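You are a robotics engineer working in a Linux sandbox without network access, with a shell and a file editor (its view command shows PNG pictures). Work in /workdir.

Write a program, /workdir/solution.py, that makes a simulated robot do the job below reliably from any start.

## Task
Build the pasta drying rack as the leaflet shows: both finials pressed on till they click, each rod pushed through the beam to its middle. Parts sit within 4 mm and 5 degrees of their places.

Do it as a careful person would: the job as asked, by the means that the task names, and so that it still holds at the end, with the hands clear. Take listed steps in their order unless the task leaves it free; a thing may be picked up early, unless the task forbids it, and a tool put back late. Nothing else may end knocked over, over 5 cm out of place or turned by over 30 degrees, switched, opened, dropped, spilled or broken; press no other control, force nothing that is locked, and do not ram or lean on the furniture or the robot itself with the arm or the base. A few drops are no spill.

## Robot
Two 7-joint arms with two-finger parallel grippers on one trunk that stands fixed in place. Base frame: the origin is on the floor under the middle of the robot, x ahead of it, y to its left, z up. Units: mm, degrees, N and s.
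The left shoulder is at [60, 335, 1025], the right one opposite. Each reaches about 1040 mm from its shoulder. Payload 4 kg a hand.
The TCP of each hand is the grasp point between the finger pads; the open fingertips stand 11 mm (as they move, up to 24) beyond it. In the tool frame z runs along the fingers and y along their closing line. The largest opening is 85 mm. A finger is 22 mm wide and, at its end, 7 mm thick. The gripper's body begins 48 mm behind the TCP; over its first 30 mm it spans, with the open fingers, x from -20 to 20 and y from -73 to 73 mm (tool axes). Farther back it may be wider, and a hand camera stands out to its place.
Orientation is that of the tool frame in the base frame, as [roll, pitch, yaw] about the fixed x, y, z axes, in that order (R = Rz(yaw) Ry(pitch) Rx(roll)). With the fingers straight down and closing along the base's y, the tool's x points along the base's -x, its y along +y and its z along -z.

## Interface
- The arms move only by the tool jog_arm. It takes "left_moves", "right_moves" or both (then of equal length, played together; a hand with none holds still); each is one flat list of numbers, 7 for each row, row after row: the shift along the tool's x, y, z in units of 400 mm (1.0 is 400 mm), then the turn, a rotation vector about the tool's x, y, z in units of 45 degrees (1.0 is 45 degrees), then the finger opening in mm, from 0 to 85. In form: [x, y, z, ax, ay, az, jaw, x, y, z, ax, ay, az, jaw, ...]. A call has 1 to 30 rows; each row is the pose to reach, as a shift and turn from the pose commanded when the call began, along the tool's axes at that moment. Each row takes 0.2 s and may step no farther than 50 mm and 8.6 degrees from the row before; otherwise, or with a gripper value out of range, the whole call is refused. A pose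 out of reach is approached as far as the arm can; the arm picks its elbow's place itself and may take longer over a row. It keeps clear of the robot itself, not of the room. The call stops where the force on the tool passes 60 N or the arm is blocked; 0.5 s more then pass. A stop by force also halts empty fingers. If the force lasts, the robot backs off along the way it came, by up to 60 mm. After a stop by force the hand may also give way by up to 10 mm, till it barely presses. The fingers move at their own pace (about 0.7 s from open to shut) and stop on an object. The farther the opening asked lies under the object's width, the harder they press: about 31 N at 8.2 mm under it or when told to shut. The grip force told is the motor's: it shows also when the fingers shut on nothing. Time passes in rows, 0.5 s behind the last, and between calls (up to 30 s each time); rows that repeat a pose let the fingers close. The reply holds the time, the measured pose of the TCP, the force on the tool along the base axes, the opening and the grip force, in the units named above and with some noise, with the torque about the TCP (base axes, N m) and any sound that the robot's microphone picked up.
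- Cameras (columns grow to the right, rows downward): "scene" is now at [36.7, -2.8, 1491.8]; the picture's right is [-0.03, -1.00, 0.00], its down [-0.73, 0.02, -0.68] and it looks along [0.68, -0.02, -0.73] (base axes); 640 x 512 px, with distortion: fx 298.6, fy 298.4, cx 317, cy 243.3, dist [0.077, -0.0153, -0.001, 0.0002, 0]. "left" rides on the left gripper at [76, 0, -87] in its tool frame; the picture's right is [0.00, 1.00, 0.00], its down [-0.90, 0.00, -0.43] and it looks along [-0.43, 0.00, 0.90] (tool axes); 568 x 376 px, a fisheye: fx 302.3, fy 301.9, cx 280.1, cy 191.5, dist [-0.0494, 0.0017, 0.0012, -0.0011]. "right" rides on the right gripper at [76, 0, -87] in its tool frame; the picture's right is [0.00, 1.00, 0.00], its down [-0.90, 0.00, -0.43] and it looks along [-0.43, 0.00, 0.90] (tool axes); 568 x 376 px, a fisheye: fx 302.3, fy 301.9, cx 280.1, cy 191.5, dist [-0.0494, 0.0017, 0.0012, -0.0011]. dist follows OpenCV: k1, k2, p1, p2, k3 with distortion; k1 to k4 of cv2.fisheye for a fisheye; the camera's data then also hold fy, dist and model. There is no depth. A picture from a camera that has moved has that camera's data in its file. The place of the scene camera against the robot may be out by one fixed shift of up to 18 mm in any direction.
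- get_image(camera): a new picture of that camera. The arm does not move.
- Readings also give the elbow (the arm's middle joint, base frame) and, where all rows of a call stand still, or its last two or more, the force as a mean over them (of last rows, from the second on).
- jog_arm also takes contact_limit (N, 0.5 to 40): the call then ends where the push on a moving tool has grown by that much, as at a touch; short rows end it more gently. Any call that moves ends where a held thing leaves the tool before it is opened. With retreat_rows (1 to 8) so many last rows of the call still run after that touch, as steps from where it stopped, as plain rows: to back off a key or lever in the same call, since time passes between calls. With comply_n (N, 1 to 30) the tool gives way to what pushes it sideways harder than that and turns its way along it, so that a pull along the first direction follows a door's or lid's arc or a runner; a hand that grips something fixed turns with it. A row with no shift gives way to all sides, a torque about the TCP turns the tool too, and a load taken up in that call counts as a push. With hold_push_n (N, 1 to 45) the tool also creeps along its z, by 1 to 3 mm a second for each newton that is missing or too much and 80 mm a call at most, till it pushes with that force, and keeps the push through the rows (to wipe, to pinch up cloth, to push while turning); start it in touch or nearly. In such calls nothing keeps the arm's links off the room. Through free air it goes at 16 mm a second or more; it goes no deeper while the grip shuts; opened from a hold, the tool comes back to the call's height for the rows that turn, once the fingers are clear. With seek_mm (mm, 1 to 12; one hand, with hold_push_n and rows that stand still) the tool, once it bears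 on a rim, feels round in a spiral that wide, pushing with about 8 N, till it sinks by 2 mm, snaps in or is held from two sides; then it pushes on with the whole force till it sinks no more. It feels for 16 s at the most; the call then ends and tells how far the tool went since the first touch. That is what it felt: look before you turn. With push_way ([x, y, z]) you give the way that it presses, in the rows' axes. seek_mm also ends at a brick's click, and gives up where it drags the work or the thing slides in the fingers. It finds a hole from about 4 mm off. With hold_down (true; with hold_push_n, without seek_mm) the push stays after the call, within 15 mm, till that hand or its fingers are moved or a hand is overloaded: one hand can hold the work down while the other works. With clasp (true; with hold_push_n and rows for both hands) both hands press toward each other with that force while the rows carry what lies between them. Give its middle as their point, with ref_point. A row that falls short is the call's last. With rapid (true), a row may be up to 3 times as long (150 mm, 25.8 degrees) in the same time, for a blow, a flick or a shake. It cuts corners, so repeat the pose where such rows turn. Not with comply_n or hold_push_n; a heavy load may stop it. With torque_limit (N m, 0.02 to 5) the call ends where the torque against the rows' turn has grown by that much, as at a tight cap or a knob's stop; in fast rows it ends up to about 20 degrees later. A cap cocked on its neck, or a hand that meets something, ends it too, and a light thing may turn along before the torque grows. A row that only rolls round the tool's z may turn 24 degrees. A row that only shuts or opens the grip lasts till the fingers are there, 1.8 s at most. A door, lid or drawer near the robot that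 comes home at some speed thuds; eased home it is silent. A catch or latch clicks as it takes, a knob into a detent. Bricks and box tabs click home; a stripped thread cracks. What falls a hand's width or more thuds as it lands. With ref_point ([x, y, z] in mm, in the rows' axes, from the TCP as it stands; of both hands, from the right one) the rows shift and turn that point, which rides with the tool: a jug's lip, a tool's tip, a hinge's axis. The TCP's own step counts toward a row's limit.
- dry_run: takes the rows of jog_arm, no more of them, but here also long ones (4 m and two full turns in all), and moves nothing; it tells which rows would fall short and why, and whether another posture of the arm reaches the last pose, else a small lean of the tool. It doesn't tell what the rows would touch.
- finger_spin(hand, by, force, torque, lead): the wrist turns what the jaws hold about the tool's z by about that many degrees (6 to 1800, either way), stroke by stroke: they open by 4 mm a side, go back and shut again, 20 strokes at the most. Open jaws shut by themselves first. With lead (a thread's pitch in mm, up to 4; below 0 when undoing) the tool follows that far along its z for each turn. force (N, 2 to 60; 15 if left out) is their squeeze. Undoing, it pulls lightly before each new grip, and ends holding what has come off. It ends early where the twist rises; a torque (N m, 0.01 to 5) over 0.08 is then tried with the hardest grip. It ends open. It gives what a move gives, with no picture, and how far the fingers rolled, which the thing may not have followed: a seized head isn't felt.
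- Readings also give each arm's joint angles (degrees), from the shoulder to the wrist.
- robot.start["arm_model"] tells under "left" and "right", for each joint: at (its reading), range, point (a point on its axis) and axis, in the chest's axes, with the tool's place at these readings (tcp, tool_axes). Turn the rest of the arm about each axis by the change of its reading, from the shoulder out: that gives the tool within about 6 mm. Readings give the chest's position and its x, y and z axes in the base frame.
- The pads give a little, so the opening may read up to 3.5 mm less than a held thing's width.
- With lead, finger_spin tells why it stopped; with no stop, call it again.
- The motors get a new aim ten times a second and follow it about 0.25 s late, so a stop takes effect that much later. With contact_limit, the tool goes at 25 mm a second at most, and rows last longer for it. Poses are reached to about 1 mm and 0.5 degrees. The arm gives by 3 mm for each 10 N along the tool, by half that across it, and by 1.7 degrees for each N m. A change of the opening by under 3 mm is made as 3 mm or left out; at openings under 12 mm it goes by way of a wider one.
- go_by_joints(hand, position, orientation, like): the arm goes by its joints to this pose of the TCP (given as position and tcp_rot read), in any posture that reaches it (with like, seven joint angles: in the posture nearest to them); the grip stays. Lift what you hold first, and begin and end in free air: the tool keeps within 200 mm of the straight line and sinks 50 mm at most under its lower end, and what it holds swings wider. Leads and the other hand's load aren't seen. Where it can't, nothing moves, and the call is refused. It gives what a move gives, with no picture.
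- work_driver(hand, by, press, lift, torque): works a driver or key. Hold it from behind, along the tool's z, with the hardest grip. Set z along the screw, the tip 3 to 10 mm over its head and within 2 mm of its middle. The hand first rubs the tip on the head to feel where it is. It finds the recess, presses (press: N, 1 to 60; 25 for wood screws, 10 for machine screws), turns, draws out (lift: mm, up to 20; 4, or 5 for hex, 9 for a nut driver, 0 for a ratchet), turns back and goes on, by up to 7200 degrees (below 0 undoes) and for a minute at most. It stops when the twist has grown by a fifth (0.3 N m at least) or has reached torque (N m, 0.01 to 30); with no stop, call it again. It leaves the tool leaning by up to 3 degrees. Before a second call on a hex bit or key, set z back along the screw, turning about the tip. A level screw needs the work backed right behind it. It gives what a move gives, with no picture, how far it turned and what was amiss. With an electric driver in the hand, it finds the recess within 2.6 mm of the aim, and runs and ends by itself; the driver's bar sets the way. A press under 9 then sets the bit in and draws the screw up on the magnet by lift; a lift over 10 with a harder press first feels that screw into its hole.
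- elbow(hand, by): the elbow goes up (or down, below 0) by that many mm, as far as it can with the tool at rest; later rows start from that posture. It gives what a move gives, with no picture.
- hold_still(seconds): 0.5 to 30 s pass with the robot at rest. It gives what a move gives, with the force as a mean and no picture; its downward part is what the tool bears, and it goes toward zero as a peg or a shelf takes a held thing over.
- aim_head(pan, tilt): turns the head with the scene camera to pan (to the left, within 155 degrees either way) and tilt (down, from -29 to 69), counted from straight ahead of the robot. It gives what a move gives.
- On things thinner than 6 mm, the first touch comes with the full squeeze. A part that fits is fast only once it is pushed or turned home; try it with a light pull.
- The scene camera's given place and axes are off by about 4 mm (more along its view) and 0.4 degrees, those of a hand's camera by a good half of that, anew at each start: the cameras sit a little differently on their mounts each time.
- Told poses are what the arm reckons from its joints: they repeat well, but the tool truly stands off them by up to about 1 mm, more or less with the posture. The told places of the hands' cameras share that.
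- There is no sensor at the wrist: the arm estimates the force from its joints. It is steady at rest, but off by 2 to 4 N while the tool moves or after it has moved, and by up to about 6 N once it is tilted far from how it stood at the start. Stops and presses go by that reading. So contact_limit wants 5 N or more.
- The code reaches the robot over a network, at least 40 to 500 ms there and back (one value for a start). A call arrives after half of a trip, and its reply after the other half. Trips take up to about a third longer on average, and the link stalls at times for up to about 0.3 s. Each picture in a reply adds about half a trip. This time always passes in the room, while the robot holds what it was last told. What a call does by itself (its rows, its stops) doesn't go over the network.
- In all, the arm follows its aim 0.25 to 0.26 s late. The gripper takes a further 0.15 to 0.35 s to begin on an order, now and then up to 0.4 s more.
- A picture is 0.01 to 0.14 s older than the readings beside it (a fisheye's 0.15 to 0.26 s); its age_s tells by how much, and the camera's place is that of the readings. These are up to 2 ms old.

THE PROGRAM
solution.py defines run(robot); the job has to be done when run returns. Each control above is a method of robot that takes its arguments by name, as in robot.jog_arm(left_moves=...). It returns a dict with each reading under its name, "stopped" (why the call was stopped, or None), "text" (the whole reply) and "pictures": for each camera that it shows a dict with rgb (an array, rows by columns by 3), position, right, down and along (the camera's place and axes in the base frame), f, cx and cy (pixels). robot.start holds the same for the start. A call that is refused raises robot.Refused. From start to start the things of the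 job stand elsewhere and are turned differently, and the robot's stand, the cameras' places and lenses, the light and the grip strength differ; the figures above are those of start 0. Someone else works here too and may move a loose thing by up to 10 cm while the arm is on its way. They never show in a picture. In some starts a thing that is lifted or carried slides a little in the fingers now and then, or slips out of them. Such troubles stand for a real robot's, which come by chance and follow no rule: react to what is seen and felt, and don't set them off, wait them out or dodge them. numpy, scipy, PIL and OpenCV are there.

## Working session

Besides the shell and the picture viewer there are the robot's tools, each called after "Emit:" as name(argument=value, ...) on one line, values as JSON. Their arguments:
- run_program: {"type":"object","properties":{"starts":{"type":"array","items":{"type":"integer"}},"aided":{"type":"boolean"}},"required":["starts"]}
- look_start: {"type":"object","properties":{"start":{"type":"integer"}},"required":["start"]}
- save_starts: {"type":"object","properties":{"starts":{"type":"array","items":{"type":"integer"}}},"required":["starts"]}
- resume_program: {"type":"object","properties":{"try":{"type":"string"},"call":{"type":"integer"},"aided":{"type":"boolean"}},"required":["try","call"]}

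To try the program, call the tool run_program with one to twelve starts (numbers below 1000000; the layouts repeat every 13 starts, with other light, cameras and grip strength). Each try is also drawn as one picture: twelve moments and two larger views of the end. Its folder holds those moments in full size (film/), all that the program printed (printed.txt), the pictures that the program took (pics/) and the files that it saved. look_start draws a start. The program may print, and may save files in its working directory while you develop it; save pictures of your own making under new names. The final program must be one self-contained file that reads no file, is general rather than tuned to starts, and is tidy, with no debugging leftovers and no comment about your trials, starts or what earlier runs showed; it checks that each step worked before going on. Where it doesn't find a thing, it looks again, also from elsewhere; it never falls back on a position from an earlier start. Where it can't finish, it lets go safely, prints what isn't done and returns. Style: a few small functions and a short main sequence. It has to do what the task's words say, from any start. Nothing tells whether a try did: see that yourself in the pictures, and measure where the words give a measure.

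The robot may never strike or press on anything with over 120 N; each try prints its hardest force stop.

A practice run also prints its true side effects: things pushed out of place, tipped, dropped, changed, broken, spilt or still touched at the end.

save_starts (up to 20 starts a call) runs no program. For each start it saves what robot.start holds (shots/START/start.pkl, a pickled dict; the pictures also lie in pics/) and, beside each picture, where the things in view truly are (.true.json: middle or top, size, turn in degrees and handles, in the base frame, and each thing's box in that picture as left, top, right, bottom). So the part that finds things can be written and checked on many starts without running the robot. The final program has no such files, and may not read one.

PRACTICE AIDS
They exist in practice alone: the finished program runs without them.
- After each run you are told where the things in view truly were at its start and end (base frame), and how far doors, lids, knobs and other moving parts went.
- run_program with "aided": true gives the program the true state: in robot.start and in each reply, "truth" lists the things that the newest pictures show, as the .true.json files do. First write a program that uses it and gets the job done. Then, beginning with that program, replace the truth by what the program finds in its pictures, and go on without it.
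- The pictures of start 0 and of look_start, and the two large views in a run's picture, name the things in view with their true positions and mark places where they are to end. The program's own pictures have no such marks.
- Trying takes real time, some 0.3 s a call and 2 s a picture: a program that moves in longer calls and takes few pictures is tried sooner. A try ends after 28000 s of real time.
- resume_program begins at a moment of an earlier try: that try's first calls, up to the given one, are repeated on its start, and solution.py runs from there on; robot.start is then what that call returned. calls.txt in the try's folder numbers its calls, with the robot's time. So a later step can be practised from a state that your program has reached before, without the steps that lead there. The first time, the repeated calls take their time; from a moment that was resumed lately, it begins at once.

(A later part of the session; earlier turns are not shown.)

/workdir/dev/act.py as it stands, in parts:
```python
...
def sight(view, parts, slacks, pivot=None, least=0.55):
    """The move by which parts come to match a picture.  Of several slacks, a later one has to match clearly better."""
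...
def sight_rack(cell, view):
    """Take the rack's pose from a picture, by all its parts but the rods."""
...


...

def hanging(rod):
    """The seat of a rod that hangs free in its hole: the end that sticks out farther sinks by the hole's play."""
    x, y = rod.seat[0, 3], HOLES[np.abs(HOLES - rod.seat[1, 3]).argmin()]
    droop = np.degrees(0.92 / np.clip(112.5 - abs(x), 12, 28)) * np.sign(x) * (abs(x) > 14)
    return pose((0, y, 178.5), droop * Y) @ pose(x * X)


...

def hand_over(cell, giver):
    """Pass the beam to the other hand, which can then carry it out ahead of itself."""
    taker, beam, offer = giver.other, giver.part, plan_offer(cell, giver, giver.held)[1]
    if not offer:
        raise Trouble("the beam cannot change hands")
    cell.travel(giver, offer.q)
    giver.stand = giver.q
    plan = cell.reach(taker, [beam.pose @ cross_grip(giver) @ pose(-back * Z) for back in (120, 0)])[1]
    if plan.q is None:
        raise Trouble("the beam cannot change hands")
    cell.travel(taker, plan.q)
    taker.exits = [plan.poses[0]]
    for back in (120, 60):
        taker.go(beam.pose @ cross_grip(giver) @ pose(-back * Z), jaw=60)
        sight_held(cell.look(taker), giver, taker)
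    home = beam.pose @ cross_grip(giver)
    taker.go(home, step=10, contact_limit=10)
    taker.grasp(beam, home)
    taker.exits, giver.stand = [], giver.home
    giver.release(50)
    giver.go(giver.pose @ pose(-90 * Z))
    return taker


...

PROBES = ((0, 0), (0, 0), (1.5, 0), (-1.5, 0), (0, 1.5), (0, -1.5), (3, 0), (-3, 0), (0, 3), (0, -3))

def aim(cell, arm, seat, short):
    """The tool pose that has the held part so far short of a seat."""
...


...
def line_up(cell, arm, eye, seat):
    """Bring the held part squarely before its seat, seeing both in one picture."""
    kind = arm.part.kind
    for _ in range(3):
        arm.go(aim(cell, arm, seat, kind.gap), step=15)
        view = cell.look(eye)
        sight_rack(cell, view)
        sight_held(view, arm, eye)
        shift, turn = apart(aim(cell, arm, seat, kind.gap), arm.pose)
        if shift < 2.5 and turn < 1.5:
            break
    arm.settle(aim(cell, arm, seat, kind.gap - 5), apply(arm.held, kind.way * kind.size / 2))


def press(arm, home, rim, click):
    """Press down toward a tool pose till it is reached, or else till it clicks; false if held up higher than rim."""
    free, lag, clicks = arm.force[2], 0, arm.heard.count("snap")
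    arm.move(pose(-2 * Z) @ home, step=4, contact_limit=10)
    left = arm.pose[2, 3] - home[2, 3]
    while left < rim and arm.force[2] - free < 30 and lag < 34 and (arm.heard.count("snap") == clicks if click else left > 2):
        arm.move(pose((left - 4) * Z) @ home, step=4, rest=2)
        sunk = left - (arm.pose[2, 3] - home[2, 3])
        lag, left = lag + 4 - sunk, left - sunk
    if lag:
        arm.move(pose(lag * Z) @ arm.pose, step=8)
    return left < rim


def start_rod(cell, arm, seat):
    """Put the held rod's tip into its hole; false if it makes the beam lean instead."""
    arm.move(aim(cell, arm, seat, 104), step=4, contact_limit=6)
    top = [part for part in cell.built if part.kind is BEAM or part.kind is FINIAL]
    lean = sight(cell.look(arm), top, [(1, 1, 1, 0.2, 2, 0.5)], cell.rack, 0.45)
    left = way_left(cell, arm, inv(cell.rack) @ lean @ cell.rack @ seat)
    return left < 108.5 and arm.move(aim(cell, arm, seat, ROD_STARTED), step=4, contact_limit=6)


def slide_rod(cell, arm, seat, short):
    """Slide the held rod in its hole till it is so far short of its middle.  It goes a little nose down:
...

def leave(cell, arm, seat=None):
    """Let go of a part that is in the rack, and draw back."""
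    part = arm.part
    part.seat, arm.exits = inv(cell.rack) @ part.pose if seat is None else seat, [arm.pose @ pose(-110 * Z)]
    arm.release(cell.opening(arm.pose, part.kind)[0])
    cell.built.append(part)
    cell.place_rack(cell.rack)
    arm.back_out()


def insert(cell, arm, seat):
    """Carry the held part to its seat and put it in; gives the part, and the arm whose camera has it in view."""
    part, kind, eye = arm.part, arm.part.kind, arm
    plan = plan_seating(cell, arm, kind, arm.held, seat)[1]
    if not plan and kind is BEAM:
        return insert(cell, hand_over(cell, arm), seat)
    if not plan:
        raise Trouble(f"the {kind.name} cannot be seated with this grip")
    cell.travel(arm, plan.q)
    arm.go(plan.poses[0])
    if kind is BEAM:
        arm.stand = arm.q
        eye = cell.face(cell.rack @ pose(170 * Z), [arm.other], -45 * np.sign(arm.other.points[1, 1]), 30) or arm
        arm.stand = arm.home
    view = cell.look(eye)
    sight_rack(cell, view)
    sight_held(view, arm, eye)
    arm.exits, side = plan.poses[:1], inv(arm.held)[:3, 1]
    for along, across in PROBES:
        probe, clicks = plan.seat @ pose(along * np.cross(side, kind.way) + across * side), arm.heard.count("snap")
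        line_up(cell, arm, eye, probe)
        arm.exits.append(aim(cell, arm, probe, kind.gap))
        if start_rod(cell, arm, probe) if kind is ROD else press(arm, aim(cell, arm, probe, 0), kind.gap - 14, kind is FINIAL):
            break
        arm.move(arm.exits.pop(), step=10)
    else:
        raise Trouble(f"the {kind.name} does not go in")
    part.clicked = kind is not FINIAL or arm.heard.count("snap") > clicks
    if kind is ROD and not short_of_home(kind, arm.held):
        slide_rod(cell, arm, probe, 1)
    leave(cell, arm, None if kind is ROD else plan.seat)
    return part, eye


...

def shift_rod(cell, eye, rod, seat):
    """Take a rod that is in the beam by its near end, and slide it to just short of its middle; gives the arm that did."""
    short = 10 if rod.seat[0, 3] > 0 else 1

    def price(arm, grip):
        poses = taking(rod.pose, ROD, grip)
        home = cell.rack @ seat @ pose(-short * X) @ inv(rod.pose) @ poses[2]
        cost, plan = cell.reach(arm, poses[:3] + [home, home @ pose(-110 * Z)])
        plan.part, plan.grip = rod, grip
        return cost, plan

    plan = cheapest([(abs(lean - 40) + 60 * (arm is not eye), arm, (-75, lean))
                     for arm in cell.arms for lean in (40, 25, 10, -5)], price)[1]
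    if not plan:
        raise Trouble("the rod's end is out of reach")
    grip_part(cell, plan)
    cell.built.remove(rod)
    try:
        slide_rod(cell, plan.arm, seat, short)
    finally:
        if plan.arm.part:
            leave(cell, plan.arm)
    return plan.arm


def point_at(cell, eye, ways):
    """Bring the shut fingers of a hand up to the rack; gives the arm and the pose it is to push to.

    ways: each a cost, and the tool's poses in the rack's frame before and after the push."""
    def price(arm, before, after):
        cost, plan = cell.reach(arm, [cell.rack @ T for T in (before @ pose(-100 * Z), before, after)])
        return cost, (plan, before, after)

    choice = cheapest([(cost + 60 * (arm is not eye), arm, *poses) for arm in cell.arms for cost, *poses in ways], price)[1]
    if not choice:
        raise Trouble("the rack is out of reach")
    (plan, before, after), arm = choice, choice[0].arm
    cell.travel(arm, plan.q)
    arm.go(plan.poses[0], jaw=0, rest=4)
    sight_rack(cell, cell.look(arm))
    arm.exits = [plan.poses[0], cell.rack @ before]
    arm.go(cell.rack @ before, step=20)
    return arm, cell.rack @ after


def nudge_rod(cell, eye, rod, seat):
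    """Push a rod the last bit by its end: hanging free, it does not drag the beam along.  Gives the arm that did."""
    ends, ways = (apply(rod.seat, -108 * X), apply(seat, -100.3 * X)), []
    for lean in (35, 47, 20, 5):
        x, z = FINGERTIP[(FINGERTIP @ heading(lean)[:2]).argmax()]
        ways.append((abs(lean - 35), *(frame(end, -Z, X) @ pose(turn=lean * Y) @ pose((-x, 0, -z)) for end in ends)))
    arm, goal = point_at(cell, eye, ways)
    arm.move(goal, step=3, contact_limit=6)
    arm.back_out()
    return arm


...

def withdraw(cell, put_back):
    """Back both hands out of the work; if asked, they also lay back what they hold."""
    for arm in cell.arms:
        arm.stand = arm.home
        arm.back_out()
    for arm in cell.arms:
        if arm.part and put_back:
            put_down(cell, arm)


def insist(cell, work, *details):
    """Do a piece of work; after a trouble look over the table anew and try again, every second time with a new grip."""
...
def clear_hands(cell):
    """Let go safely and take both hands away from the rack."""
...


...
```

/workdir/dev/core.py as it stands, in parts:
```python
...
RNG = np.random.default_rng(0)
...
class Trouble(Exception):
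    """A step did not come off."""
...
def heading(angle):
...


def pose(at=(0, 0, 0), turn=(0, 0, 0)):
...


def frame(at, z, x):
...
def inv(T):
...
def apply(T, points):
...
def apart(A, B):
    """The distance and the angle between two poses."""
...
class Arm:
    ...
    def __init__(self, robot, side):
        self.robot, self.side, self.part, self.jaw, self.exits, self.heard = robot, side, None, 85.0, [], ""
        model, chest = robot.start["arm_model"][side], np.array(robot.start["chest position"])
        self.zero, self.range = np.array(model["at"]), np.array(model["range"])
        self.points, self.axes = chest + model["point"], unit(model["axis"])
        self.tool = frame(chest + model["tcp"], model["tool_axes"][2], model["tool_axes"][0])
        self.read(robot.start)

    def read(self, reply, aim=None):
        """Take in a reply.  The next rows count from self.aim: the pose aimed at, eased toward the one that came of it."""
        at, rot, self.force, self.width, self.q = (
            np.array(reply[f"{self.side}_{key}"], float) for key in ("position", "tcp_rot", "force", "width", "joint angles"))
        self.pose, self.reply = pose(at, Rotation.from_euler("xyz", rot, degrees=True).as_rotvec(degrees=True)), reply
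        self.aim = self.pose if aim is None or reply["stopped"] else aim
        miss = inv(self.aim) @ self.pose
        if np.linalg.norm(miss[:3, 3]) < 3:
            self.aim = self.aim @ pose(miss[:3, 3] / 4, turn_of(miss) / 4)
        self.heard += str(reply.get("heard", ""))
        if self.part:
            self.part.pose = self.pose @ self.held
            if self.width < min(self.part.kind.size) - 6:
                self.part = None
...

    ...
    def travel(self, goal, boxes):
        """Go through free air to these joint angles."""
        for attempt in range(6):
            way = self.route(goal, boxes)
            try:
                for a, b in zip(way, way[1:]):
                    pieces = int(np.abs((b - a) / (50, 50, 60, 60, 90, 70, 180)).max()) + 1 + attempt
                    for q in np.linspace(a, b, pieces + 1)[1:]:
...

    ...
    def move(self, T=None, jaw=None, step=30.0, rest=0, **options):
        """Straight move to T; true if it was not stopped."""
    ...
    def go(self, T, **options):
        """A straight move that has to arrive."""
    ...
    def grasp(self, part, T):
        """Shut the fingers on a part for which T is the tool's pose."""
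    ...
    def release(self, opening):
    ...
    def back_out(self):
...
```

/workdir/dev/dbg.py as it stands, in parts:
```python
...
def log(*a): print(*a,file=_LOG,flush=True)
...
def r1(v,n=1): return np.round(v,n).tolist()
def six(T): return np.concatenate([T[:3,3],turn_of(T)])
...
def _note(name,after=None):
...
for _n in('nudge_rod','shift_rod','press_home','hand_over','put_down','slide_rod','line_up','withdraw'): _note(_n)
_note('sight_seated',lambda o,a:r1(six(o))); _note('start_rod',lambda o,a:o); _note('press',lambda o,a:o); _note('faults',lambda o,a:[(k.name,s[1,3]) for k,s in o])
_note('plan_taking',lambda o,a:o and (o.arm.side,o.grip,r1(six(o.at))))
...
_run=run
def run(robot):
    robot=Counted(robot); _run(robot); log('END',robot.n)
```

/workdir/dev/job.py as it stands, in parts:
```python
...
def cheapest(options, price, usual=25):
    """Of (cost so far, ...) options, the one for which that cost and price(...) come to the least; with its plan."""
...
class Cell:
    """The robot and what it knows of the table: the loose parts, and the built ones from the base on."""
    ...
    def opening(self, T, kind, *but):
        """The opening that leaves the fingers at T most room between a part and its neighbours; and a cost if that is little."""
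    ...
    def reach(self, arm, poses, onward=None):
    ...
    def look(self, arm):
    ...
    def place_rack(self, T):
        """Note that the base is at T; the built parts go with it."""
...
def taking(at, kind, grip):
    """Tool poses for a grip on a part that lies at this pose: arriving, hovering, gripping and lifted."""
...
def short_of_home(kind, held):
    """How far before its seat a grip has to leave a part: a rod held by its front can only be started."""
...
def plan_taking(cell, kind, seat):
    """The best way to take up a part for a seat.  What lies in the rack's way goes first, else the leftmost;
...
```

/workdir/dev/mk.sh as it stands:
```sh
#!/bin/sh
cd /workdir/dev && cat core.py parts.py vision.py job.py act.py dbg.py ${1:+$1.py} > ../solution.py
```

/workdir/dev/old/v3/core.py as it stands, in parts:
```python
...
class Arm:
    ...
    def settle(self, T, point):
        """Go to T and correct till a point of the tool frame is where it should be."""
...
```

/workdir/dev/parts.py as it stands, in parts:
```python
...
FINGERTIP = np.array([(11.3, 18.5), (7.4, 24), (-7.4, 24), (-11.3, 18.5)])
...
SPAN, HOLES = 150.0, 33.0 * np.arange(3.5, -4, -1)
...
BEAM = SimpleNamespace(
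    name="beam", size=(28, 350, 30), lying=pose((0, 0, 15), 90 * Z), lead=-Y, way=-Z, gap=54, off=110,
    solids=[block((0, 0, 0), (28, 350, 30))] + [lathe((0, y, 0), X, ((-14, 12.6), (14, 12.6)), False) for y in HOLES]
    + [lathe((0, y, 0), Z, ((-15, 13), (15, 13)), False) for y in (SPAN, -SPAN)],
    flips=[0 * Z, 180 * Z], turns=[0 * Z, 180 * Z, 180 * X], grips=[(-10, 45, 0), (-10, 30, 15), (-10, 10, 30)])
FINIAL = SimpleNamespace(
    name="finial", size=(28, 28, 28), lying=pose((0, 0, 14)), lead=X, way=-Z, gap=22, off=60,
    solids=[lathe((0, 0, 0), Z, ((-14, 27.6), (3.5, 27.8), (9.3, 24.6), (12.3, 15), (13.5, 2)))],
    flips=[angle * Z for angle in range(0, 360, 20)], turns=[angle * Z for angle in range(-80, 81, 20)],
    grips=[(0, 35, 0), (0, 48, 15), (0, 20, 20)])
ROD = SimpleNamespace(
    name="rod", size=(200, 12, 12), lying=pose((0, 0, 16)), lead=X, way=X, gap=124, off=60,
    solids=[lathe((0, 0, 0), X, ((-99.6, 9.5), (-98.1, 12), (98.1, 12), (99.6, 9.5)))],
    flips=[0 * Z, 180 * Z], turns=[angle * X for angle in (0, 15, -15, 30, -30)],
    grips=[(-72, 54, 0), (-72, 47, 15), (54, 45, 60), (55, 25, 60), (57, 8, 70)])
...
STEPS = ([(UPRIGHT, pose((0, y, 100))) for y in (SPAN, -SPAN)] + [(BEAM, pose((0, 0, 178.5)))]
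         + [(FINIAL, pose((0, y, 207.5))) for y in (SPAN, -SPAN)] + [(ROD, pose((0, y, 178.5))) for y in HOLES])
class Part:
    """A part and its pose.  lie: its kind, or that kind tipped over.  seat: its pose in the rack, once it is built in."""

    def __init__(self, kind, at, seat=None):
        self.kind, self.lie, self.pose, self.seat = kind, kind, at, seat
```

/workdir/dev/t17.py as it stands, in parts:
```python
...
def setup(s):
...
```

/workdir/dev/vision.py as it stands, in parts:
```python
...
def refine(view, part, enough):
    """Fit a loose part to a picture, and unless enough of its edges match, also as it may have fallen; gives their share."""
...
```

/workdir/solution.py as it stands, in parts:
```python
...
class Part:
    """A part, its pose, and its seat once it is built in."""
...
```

```bash
cd /workdir/dev; python - <<'E'
def sub(fn, old, new):
    s=open(fn).read(); assert s.count(old)==1,(fn,old[:50],s.count(old)); open(fn,'w').write(s.replace(old,new))
def between(fn, a, b, new):
    s=open(fn).read(); i=s.index(a); k=s.index(b,i) if b else len(s); open(fn,'w').write(s[:i]+new+s[k:])
between('act.py','def hanging(rod):','def hand_over','''def middle_for(rod):
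    return pose((0, HOLES[np.abs(HOLES - rod.seat[1, 3]).argmin()], 178.5))


def sight_rod(cell, view, rod):
    """Find a rod in its hole: first its slant, then where its ends match.  A long end sinks by the hole's play."""
    x = rod.seat[0, 3]
    hole = cell.rack @ middle_for(rod) @ pose(turn=np.degrees(0.92 / np.clip(112.5 - abs(x), 12, 28)) * np.sign(x) * (abs(x) > 14) * Y)
    rod.pose = hole @ pose(x * X)
    rod.pose = sight(view, [rod], [(0.1, 0.5, 0.3, 0.1, 0.2, 1.5)], hole, 0.5) @ rod.pose
    rod.pose = max((pose(shift * rod.pose[:3, 0]) for shift in range(-25, 26)), key=partial(view.support, rod)) @ rod.pose
    rod.pose = sight(view, [rod], [(1, 0.5, 0.3, 0.1, 0.2, 0.5)], hole, 0.5) @ rod.pose
    rod.seat = inv(cell.rack) @ rod.pose


def sight_seated(cell, view, part):
    """How a part sits in the rack, by a picture in which the rack was just sighted."""
    if part.kind is ROD:
        sight_rod(cell, view, part)
        return part.seat
    return inv(cell.rack) @ sight(view, [part], [(3, 3, 3, 1, 1, 1)], least=0.5) @ part.pose


def overlook(cell, y):
    """Bring a hand's camera over the rods' near ends, where they stand out against the table; gives that arm."""
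    options = [(abs(lean - 30) * (1 + (lean > 30)) + abs(yaw) / 2 + abs(side) / 4 + RNG.uniform(0, 30 * cell.setbacks), arm,
                [cell.rack @ frame((-100, y + side, 178.5), -Z, heading(yaw)) @ pose(turn=lean * Y) @ pose((23, 0, -134))])
               for arm in cell.arms for lean in (30, 20, 38, 46) for yaw in (0, 20, -20) for side in (0, 50, -50)]
    plan = cheapest(options, cell.reach)[1]
    if not plan:
        raise Trouble("the rack cannot be brought into view")
    cell.travel(plan.arm, plan.q)
    return plan.arm


# ---------------------------------------------------------------- taking, handing over and putting down

def grip_part(cell, plan):
    """Come over a part, make sure of its place, and shut the fingers on it; false if it lies otherwise than planned for."""
    arm, part, poses, lie = plan.arm, plan.part, plan.poses, plan.part.lie
    cell.travel(arm, plan.q)
    arm.exits = [poses[0]]
    for _ in range(3):
        arm.go(poses[1], jaw=cell.opening(poses[2], part.kind, part)[0])
        view, before = cell.look(arm), poses[2]
        if part in cell.built:
            sight_rack(cell, view)
            sight_rod(cell, view, part)
        elif refine(view, part, 0.98) < 0.6:
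            raise Trouble(f"the {part.kind.name} is not where it was")
        poses = taking(part.pose, part.lie, plan.grip)
        shift, turn = apart(before, poses[2])
        if part.lie is not lie or turn > 15:
            arm.back_out()
            return False
        if shift < 6:
            break
    arm.go(poses[1])
    arm.exits = [poses[3]]
    arm.go(poses[2], step=6, contact_limit=10)
    arm.grasp(part, poses[2])
    return True


def fetch(cell, kind, seat):
    """Take up a loose part for a seat; gives the arm that holds it."""
    for _ in range(4):
        plan = plan_taking(cell, kind, seat)
        if not plan:
            break
        plan.part.pose = plan.at
        if grip_part(cell, plan):
            plan.part.origin = plan.part.pose
            cell.loose.remove(plan.part)
            plan.arm.back_out()
            return plan.arm
    raise Trouble(f"no {kind.name} lies within reach")


''')
sub('act.py','''    taker.exits, giver.stand = [], giver.home
''','''    taker.exits, giver.stand, beam.lie = [], giver.home, BEAM.tipped
''')
sub('act.py','''PROBES = ((0, 0), (0, 0), (1.5, 0), (-1.5, 0), (0, 1.5), (0, -1.5), (3, 0), (-3, 0), (0, 3), (0, -3))''',
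'''PROBES = ((0, 0), (0, 0), (1.5, 0), (-1.5, 0), (3, 0), (-3, 0), (0, 1.5), (0, -1.5), (2, 2), (-2, -2), (2, -2), (-2, 2))''')
sub('act.py','''    arm.settle(aim(cell, arm, seat, kind.gap - 5), apply(arm.held, kind.way * kind.size / 2))
''','''    arm.go(aim(cell, arm, seat, kind.gap - 5), step=10)
''')
between('act.py','def press(arm, home','def start_rod','''def press(arm, home, rim, click):
    """Press down toward a tool pose till it is reached, or else till it clicks, and ease off; gives the height left.
    It is no use pressing on where the tool is held up higher than rim, or slides on past its home."""
    free, arm.clicked = arm.force[2], False
    arm.move(pose(-2 * Z) @ home, step=4, contact_limit=10)
    for depth in range(6, 50, 4):
        left = arm.pose[2, 3] - home[2, 3]
        if not (-2.5 if click else 2) < left < rim or arm.clicked or arm.force[2] - free > 28 or depth + left > 34:
            break
        arm.move(pose(-depth * Z) @ home, step=4, rest=2)
    arm.move(pose(left * Z) @ home, step=8)
    return left


''')
sub('act.py','''    if not plan and kind is BEAM:
''','''    if not plan and part.lie is BEAM:
''')
sub('act.py','''        probe, clicks = plan.seat @ pose(along * np.cross(side, kind.way) + across * side), arm.heard.count("snap")
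''','''        probe = plan.seat @ pose(along * np.cross(side, kind.way) + across * side)
''')
sub('act.py','''        if start_rod(cell, arm, probe) if kind is ROD else press(arm, aim(cell, arm, probe, 0), kind.gap - 14, kind is FINIAL):
''','''        if (start_rod if kind is ROD else lower)(cell, arm, probe):
''')
sub('act.py','''def start_rod(cell, arm, seat):''','''def lower(cell, arm, seat):
    """Press the held part down onto its seat; false if it meets the rim instead."""
    rim = arm.part.kind.gap - 14
    return press(arm, aim(cell, arm, seat, 0), rim, arm.part.kind is FINIAL) < rim


def start_rod(cell, arm, seat):''')
sub('act.py','''    part.clicked = kind is not FINIAL or arm.heard.count("snap") > clicks
    if kind is ROD and not short_of_home(kind, arm.held):
        slide_rod(cell, arm, probe, 1)
    leave(cell, arm, None if kind is ROD else plan.seat)
''','''    if kind is ROD and not short_of_home(kind, arm.held):
        slide_rod(cell, arm, probe, 1.5)
    leave(cell, arm, None if kind is ROD else plan.seat)
    part.fast = kind is not FINIAL or arm.clicked
''')
between('act.py','def shift_rod','def point_at','''def shift_rod(cell, eye, rod):
    """Take a rod that is in the beam by its near end, and slide it to just short of its middle; gives the arm that did."""
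    seat, short = middle_for(rod), 10 if rod.seat[0, 3] > 0 else 1.5

    def price(arm, grip):
        poses = taking(rod.pose, ROD, grip)
        home = cell.rack @ seat @ pose(-short * X) @ inv(rod.pose) @ poses[2]
        cost, plan = cell.reach(arm, poses[:3] + [home, home @ pose(-110 * Z)])
        plan.part, plan.grip = rod, grip
        return cost, plan

    plan = cheapest([(abs(lean - 40) + 60 * (arm is not eye), arm, (-75, lean))
                     for arm in cell.arms for lean in (40, 25, 10, -5)], price)[1]
    if not plan or not grip_part(cell, plan):
        raise Trouble("the rod's end is out of reach")
    cell.built.remove(rod)
    try:
        slide_rod(cell, plan.arm, seat, short)
    finally:
        leave(cell, plan.arm, rod)
    return plan.arm


''')
between('act.py','def leave(','def insert(','''def leave(cell, arm, part, seat=None):
    """Let go of a part that is in the rack, and draw back."""
    part.seat, arm.exits = inv(cell.rack) @ part.pose if seat is None else seat, [arm.pose @ pose(-110 * Z)]
    arm.release(cell.opening(arm.pose, part.kind)[0])
    cell.built.append(part)
    cell.place_rack(cell.rack)
    arm.back_out()


''')
sub('act.py','leave(cell, arm, None if','leave(cell, arm, part, None if')
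between('act.py','def nudge_rod','def withdraw','''def nudge_rod(cell, eye, rod):
    """Push a rod the last bit by its end: hanging free, it does not drag the beam along.  Gives the arm that did."""
    ends, ways = (apply(rod.seat, -110 * X), apply(middle_for(rod), -102.3 * X)), []
    for lean in (35, 47, 20, 5):
        x, z = FINGERTIP[(FINGERTIP @ heading(lean)[:2]).argmax()]
        ways.append((abs(lean - 35), *(frame(end, -Z, X) @ pose(turn=lean * Y) @ pose((-x, 0, -z)) for end in ends)))
    arm, goal = point_at(cell, eye, ways)
    arm.move(goal, step=3, contact_limit=6)
    rod.seat = middle_for(rod)
    arm.back_out()
    return arm


def press_home(cell, eye, part):
    """Press on a part's top with the shut fingers till it clicks, or bears as much as that can take; gives the arm."""
    top = part.seat[:3, 3] + (part.kind.size[2] / 2 - 3) * Z
    tips = [(lean + abs(yaw) / 10, frame(top, -Z, heading(yaw)) @ pose(turn=lean * Y) @ pose(-24 * Z))
            for lean in (0, 15, 30) for yaw in (0, 45, -45)]
    arm, goal = point_at(cell, eye, [(cost, pose(28 * Z) @ T, T) for cost, T in tips])
    part.fast = -2.5 < press(arm, goal, 20, True) < 20 or arm.clicked
    arm.back_out()
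    return arm


def set_right(cell, eye, part):
    mend = press_home if part.kind is not ROD else nudge_rod if -20 < part.seat[0, 3] < 0 else shift_rod
    return mend(cell, eye, part)


# ---------------------------------------------------------------- the job

def build_in(cell, kind, seat):
    """One step of the leaflet, taken up from wherever it stands, and checked; rods are centred exactly afterwards."""
    part = next((part for part in cell.built if part.kind is kind and abs(part.seat[1, 3] - seat[1, 3]) < 12), None)
    if part:
        eye = overlook(cell, seat[1, 3] / 2)
    else:
        part, eye = insert(cell, next((arm for arm in cell.arms if arm.part), None) or fetch(cell, kind, seat), seat)
    for _ in range(5):
        view = cell.look(eye)
        sight_rack(cell, view)
        if apart(sight_seated(cell, view, part), seat)[0] < (20 if kind is ROD else 3.5) and part.fast:
            return
        eye = set_right(cell, eye, part)
    raise Trouble(f"the {kind.name} does not sit right")


def finish(cell):
    """Look the rack over from above; centre the rods, and press the finials again if one was heard to come off."""
    for _ in range(6):
        eye = overlook(cell, 0)
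        view = cell.look(eye)
        sight_rack(cell, view)
        if any(arm.popped for arm in cell.arms):
            eye.popped = eye.other.popped = False
            for part in cell.built:
                part.fast = part.kind is not FINIAL
        faults = [part for part in cell.built if not part.fast or part.kind is ROD and not -2.2 < sight_seated(cell, view, part)[0, 3] < 2.8]
        if not faults:
            return
        for part in faults:
            eye = set_right(cell, eye, part)
    raise Trouble("the rods do not come to their middles")


''')
sub('act.py','''    for attempt in range(6):
        try:
            if attempt:
                withdraw(cell, attempt % 2 == 0)
''','''    for cell.setbacks in range(7):
        try:
            if cell.setbacks:
                withdraw(cell, cell.setbacks % 2 == 0)
''')
between('act.py','def run(robot):',None,'''def run(robot):
    cell = None
    todo = [("finding the parts", Cell.survey), *((kind.name, build_in, kind, seat) for kind, seat in STEPS), ("centring", finish)]
    try:
        cell = Cell(robot)
        while todo:
            insist(cell, *todo[0][1:])
            todo.pop(0)
    except (Trouble, robot.Refused) as trouble:
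        print("Stopped:", trouble)
    if cell:
        clear_hands(cell)
    print("Not done: " + ", ".join(step[0] for step in todo) if todo else "The rack is built.")
''')
sub('core.py','''        self.robot, self.side, self.part, self.jaw, self.exits, self.heard = robot, side, None, 85.0, [], ""
''','''        self.robot, self.side, self.part, self.jaw, self.exits = robot, side, None, 85.0, []
        self.clicked = self.popped = False
''')
sub('core.py','''        self.heard += str(reply.get("heard", ""))
''','''        heard = str(reply.get("heard"))
        self.clicked = (self.clicked or "snap" in heard) and "pop" not in heard
        self.popped = self.popped or "pop" in heard
''')
sub('parts.py','''seat: its pose in the rack, once it is built in."""''','''seat: its pose in the rack, once it is built in.
    fast: false while it has yet to be pressed till it clicks."""''')
sub('parts.py','self.kind, self.lie, self.pose, self.seat = kind, kind, at, seat','self.kind, self.lie, self.pose, self.seat, self.fast = kind, kind, at, seat, True')
sub('act.py','''    if kind is ROD and not short_of_home(kind, arm.held):
        slide_rod(cell, arm, probe, 1.5)
    leave(cell, arm, part, None if kind is ROD else plan.seat)
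    part.fast = kind is not FINIAL or arm.clicked
''','''    part.fast = kind is not FINIAL
    if kind is ROD and not short_of_home(kind, arm.held):
        slide_rod(cell, arm, probe, 1.5)
    leave(cell, arm, part, None if kind is ROD else plan.seat)
    part.fast = part.fast or arm.clicked
''')
sub('dbg.py',"""_note('faults',lambda o,a:[(k.name,s[1,3]) for k,s in o])""","""_note('overlook',lambda o,a:(o.side,r1(six(inv(a[0].rack)@o.pose),0)))
_note('refine',lambda o,a:(round(o,2),a[1].lie is a[1].kind,r1(six(a[1].pose),0)))
_finish=finish
def finish(cell):
    log('STEP 13 finish',cell.robot.n)
    try: return _finish(cell)
    except (Trouble,cell.robot.Refused) as e: log('TROUBLE',type(e).__name__,str(e)[:200]); raise""")
E
sed -n '/^def press(/,/^def start_rod/p' act.py; cat t17.py
```

```text
def press(arm, home, rim, click):
    """Press down toward a tool pose till it is reached, or else till it clicks, and ease off; gives the height left.
    It is no use pressing on where the tool is held up higher than rim, or slides on past its home."""
    free, arm.clicked = arm.force[2], False
    arm.move(pose(-2 * Z) @ home, step=4, contact_limit=10)
    for depth in range(6, 50, 4):
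        left = arm.pose[2, 3] - home[2, 3]
        if not (-2.5 if click else 2) < left < rim or arm.clicked or arm.force[2] - free > 28 or depth + left > 34:
            break
        arm.move(pose(-depth * Z) @ home, step=4, rest=2)
    arm.move(pose(left * Z) @ home, step=8)
    return left


def lower(cell, arm, seat):
    """Press the held part down onto its seat; false if it meets the rim instead."""
    rim = arm.part.kind.gap - 14
    return press(arm, aim(cell, arm, seat, 0), rim, arm.part.kind is FINIAL) < rim


def start_rod(cell, arm, seat):
from h import *
from functools import partial
def setup(s):
    c=fake(s)
    for a in c.arms: a.stand=a.q; a.jaw=85; a.move=lambda T=None,a=a,**k: moveq(c,a,T)
    for a in c.arms: a.home=a.stand=c.resting_posture(a)
    c.track=[]
    def swing(q,a):
        if a.part: c.track+=list(apply(inv(c.table),a.forward(np.linspace(a.q,q,8))[0]))
        c.setq(a,q)
    for a in c.arms: a.swing=lambda q,a=a:swing(q,a)
    for t in things(s):
        for k in (BASE,BEAM,UPRIGHT,FINIAL,ROD):
            if k.name in t['name'] and 'rest' not in t['name']:
                at=np.array(t['centre'],float)
                if any(np.linalg.norm(p.pose[:2,3]-at[:2])<3 for p in c.loose+c.built): continue
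                T=pose((at[0],at[1],740),(t['yaw']+180+90*(k is ROD))*Z)@k.lying
                if k is BASE:
                    c.built=[Part(BASE,T,np.eye(4))]; c.place_rack(T@pose(turn=180*Z*(T[:3,0]@c.table[:3,0]<0)))
                else:
                    c.loose.append(Part(k,T))
                    if os.environ.get('TIP') and hasattr(k,'tipped'): c.loose[-1].lie=k.tipped; c.loose[-1].pose=pose((at[0],at[1],740),(t['yaw']+180)*Z)@k.tipped.lying
    return c
def moveq(c,a,T):
    if T is not None: c.setq(a,a.solve(T,a.q[None],15)[0][0])
def sim(c,s):
    out=[]; t0=time.time()
    for kind,seat in STEPS[:5 if os.environ.get('TIP') else 13]:
        t=time.time()
        p=plan_taking(c,kind,seat)
        if not p: out.append(kind.name+' NONE'); c.built.append(Part(kind,c.rack@seat,seat)); continue
        a=p.arm; tag=f"{kind.name[0]}{a.side[0].upper()}{p.grip[1]}"
        try:
            c.travel(a,p.q)
            for T in p.poses[:3]: a.move(T)
            c.loose.remove(p.part); a.part,a.held=p.part,inv(p.poses[2])@p.at; a.move(p.poses[3])
            cost,pl=plan_seating(c,a,kind,a.held,seat)
            if not pl and kind is BEAM:
                cost,o=plan_offer(c,a,a.held); c.travel(a,o.q); a.stand=a.q; b=a.other
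                G=p.part.pose@cross_grip(a); c2,o2=c.reach(b,[G@pose(-120*Z),G]); tag+=f'>{cost:.0f},{c2:.0f}'
                c.travel(b,o2.q); b.move(G); b.part,b.held=p.part,inv(cross_grip(a)); a.part=None; a.move(o.poses[1]); a.stand=a.home; a=b
                cost,pl=plan_seating(c,a,kind,a.held,seat)
            c.travel(a,pl.q)
            for T in pl.poses[:2]: a.move(T)
            if kind is BEAM:
                a.stand=a.q; w=c.face(c.rack@pose(170*Z),[a.other],-45*np.sign(a.other.points[1,1]),30); tag+=' W' if w else ' noW'; a.stand=a.home
            a.move(pl.poses[2]); a.part=None; a.move(pl.poses[3])
            tr=np.array(c.track); c.track=[]; tag+=':x%d,z%d,L%d'%(tr[:,0].min()/10,tr[:,2].max()/10-74,np.linalg.norm(np.diff(tr,axis=0),axis=1).sum()/10)
        except (Trouble,AttributeError,TypeError) as e: tag+=' ERR '+str(e); a.part=None
        p.part.seat=seat; c.built.append(p.part); c.place_rack(c.rack)
        out.append(tag.replace(' ','') if 'ERR' not in tag else tag)
    print(s,round(time.time()-t0),' '.join(out),flush=True)
if __name__=='__main__':
  for s in map(int,sys.argv[1:]):
    c=setup(s); print(s,len(c.loose),end=' '); sim(c,s)
```

```bash
cd /workdir/dev; cat > t32.py <<'E'
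from t17 import *
for s in range(13):
    c=setup(s); c.loose=[]
    c.built+=[Part(k,c.rack@seat,seat) for k,seat in STEPS]; out=[]
    for y in (0,75,-75):
        try:
            a=overlook(c,y); T=inv(c.rack)@a.pose; out.append('%s lean %.0f yaw %.0f y %.0f'%(a.side,np.degrees(np.arccos(-T[2,2])),np.degrees(np.arctan2(T[1,0],T[0,0])),T[1,3]))
        except Trouble as e: out.append(str(e))
    print(s,c.rack[:2,3].round(),out)
E
python t32.py; sh mk.sh; python -c "import ast;ast.parse(open('/workdir/solution.py').read())"; python -m pyflakes ../solution.py 2>&1 | head
```

```text
0 [794. -82.] ['left lean 30 yaw -0 y 0', 'left lean 30 yaw 0 y 75', 'right lean 30 yaw -0 y -75']
1 [806. -45.] ['left lean 30 yaw 0 y 0', 'left lean 30 yaw 0 y 75', 'left lean 30 yaw -0 y -75']
2 [786.  11.] ['left lean 30 yaw 0 y 0', 'left lean 30 yaw 0 y 75', 'left lean 30 yaw 0 y -75']
3 [787. -65.] ['left lean 30 yaw 0 y -0', 'left lean 30 yaw -0 y 75', 'left lean 30 yaw 0 y -75']
4 [795. -35.] ['left lean 30 yaw 0 y 0', 'left lean 30 yaw -0 y 75', 'left lean 30 yaw 0 y -75']
5 [ 830. -115.] ['left lean 30 yaw -0 y 0', 'left lean 30 yaw -0 y 75', 'right lean 30 yaw 0 y -75']
6 [772. -65.] ['left lean 30 yaw -0 y 0', 'left lean 30 yaw -0 y 75', 'left lean 30 yaw 0 y -75']
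7 [ 831. -152.] ['right lean 30 yaw -0 y 0', 'right lean 30 yaw -0 y 75', 'right lean 30 yaw 0 y -75']
8 [829.  10.] ['left lean 30 yaw -0 y -0', 'left lean 30 yaw -0 y 75', 'right lean 30 yaw -0 y -75']
9 [792.  12.] ['left lean 30 yaw -0 y 0', 'left lean 30 yaw 0 y 75', 'right lean 30 yaw 0 y -75']
10 [779. -64.] ['left lean 30 yaw 0 y 0', 'left lean 30 yaw 0 y 75', 'left lean 30 yaw -0 y -75']
11 [790.  42.] ['left lean 30 yaw 0 y -0', 'left lean 30 yaw 0 y 75', 'left lean 30 yaw -0 y -75']
12 [453. 621.] ['left lean 30 yaw 0 y 0', 'left lean 30 yaw 0 y 75', 'left lean 30 yaw -0 y -75']
python3.13: No module named pyflakes
```

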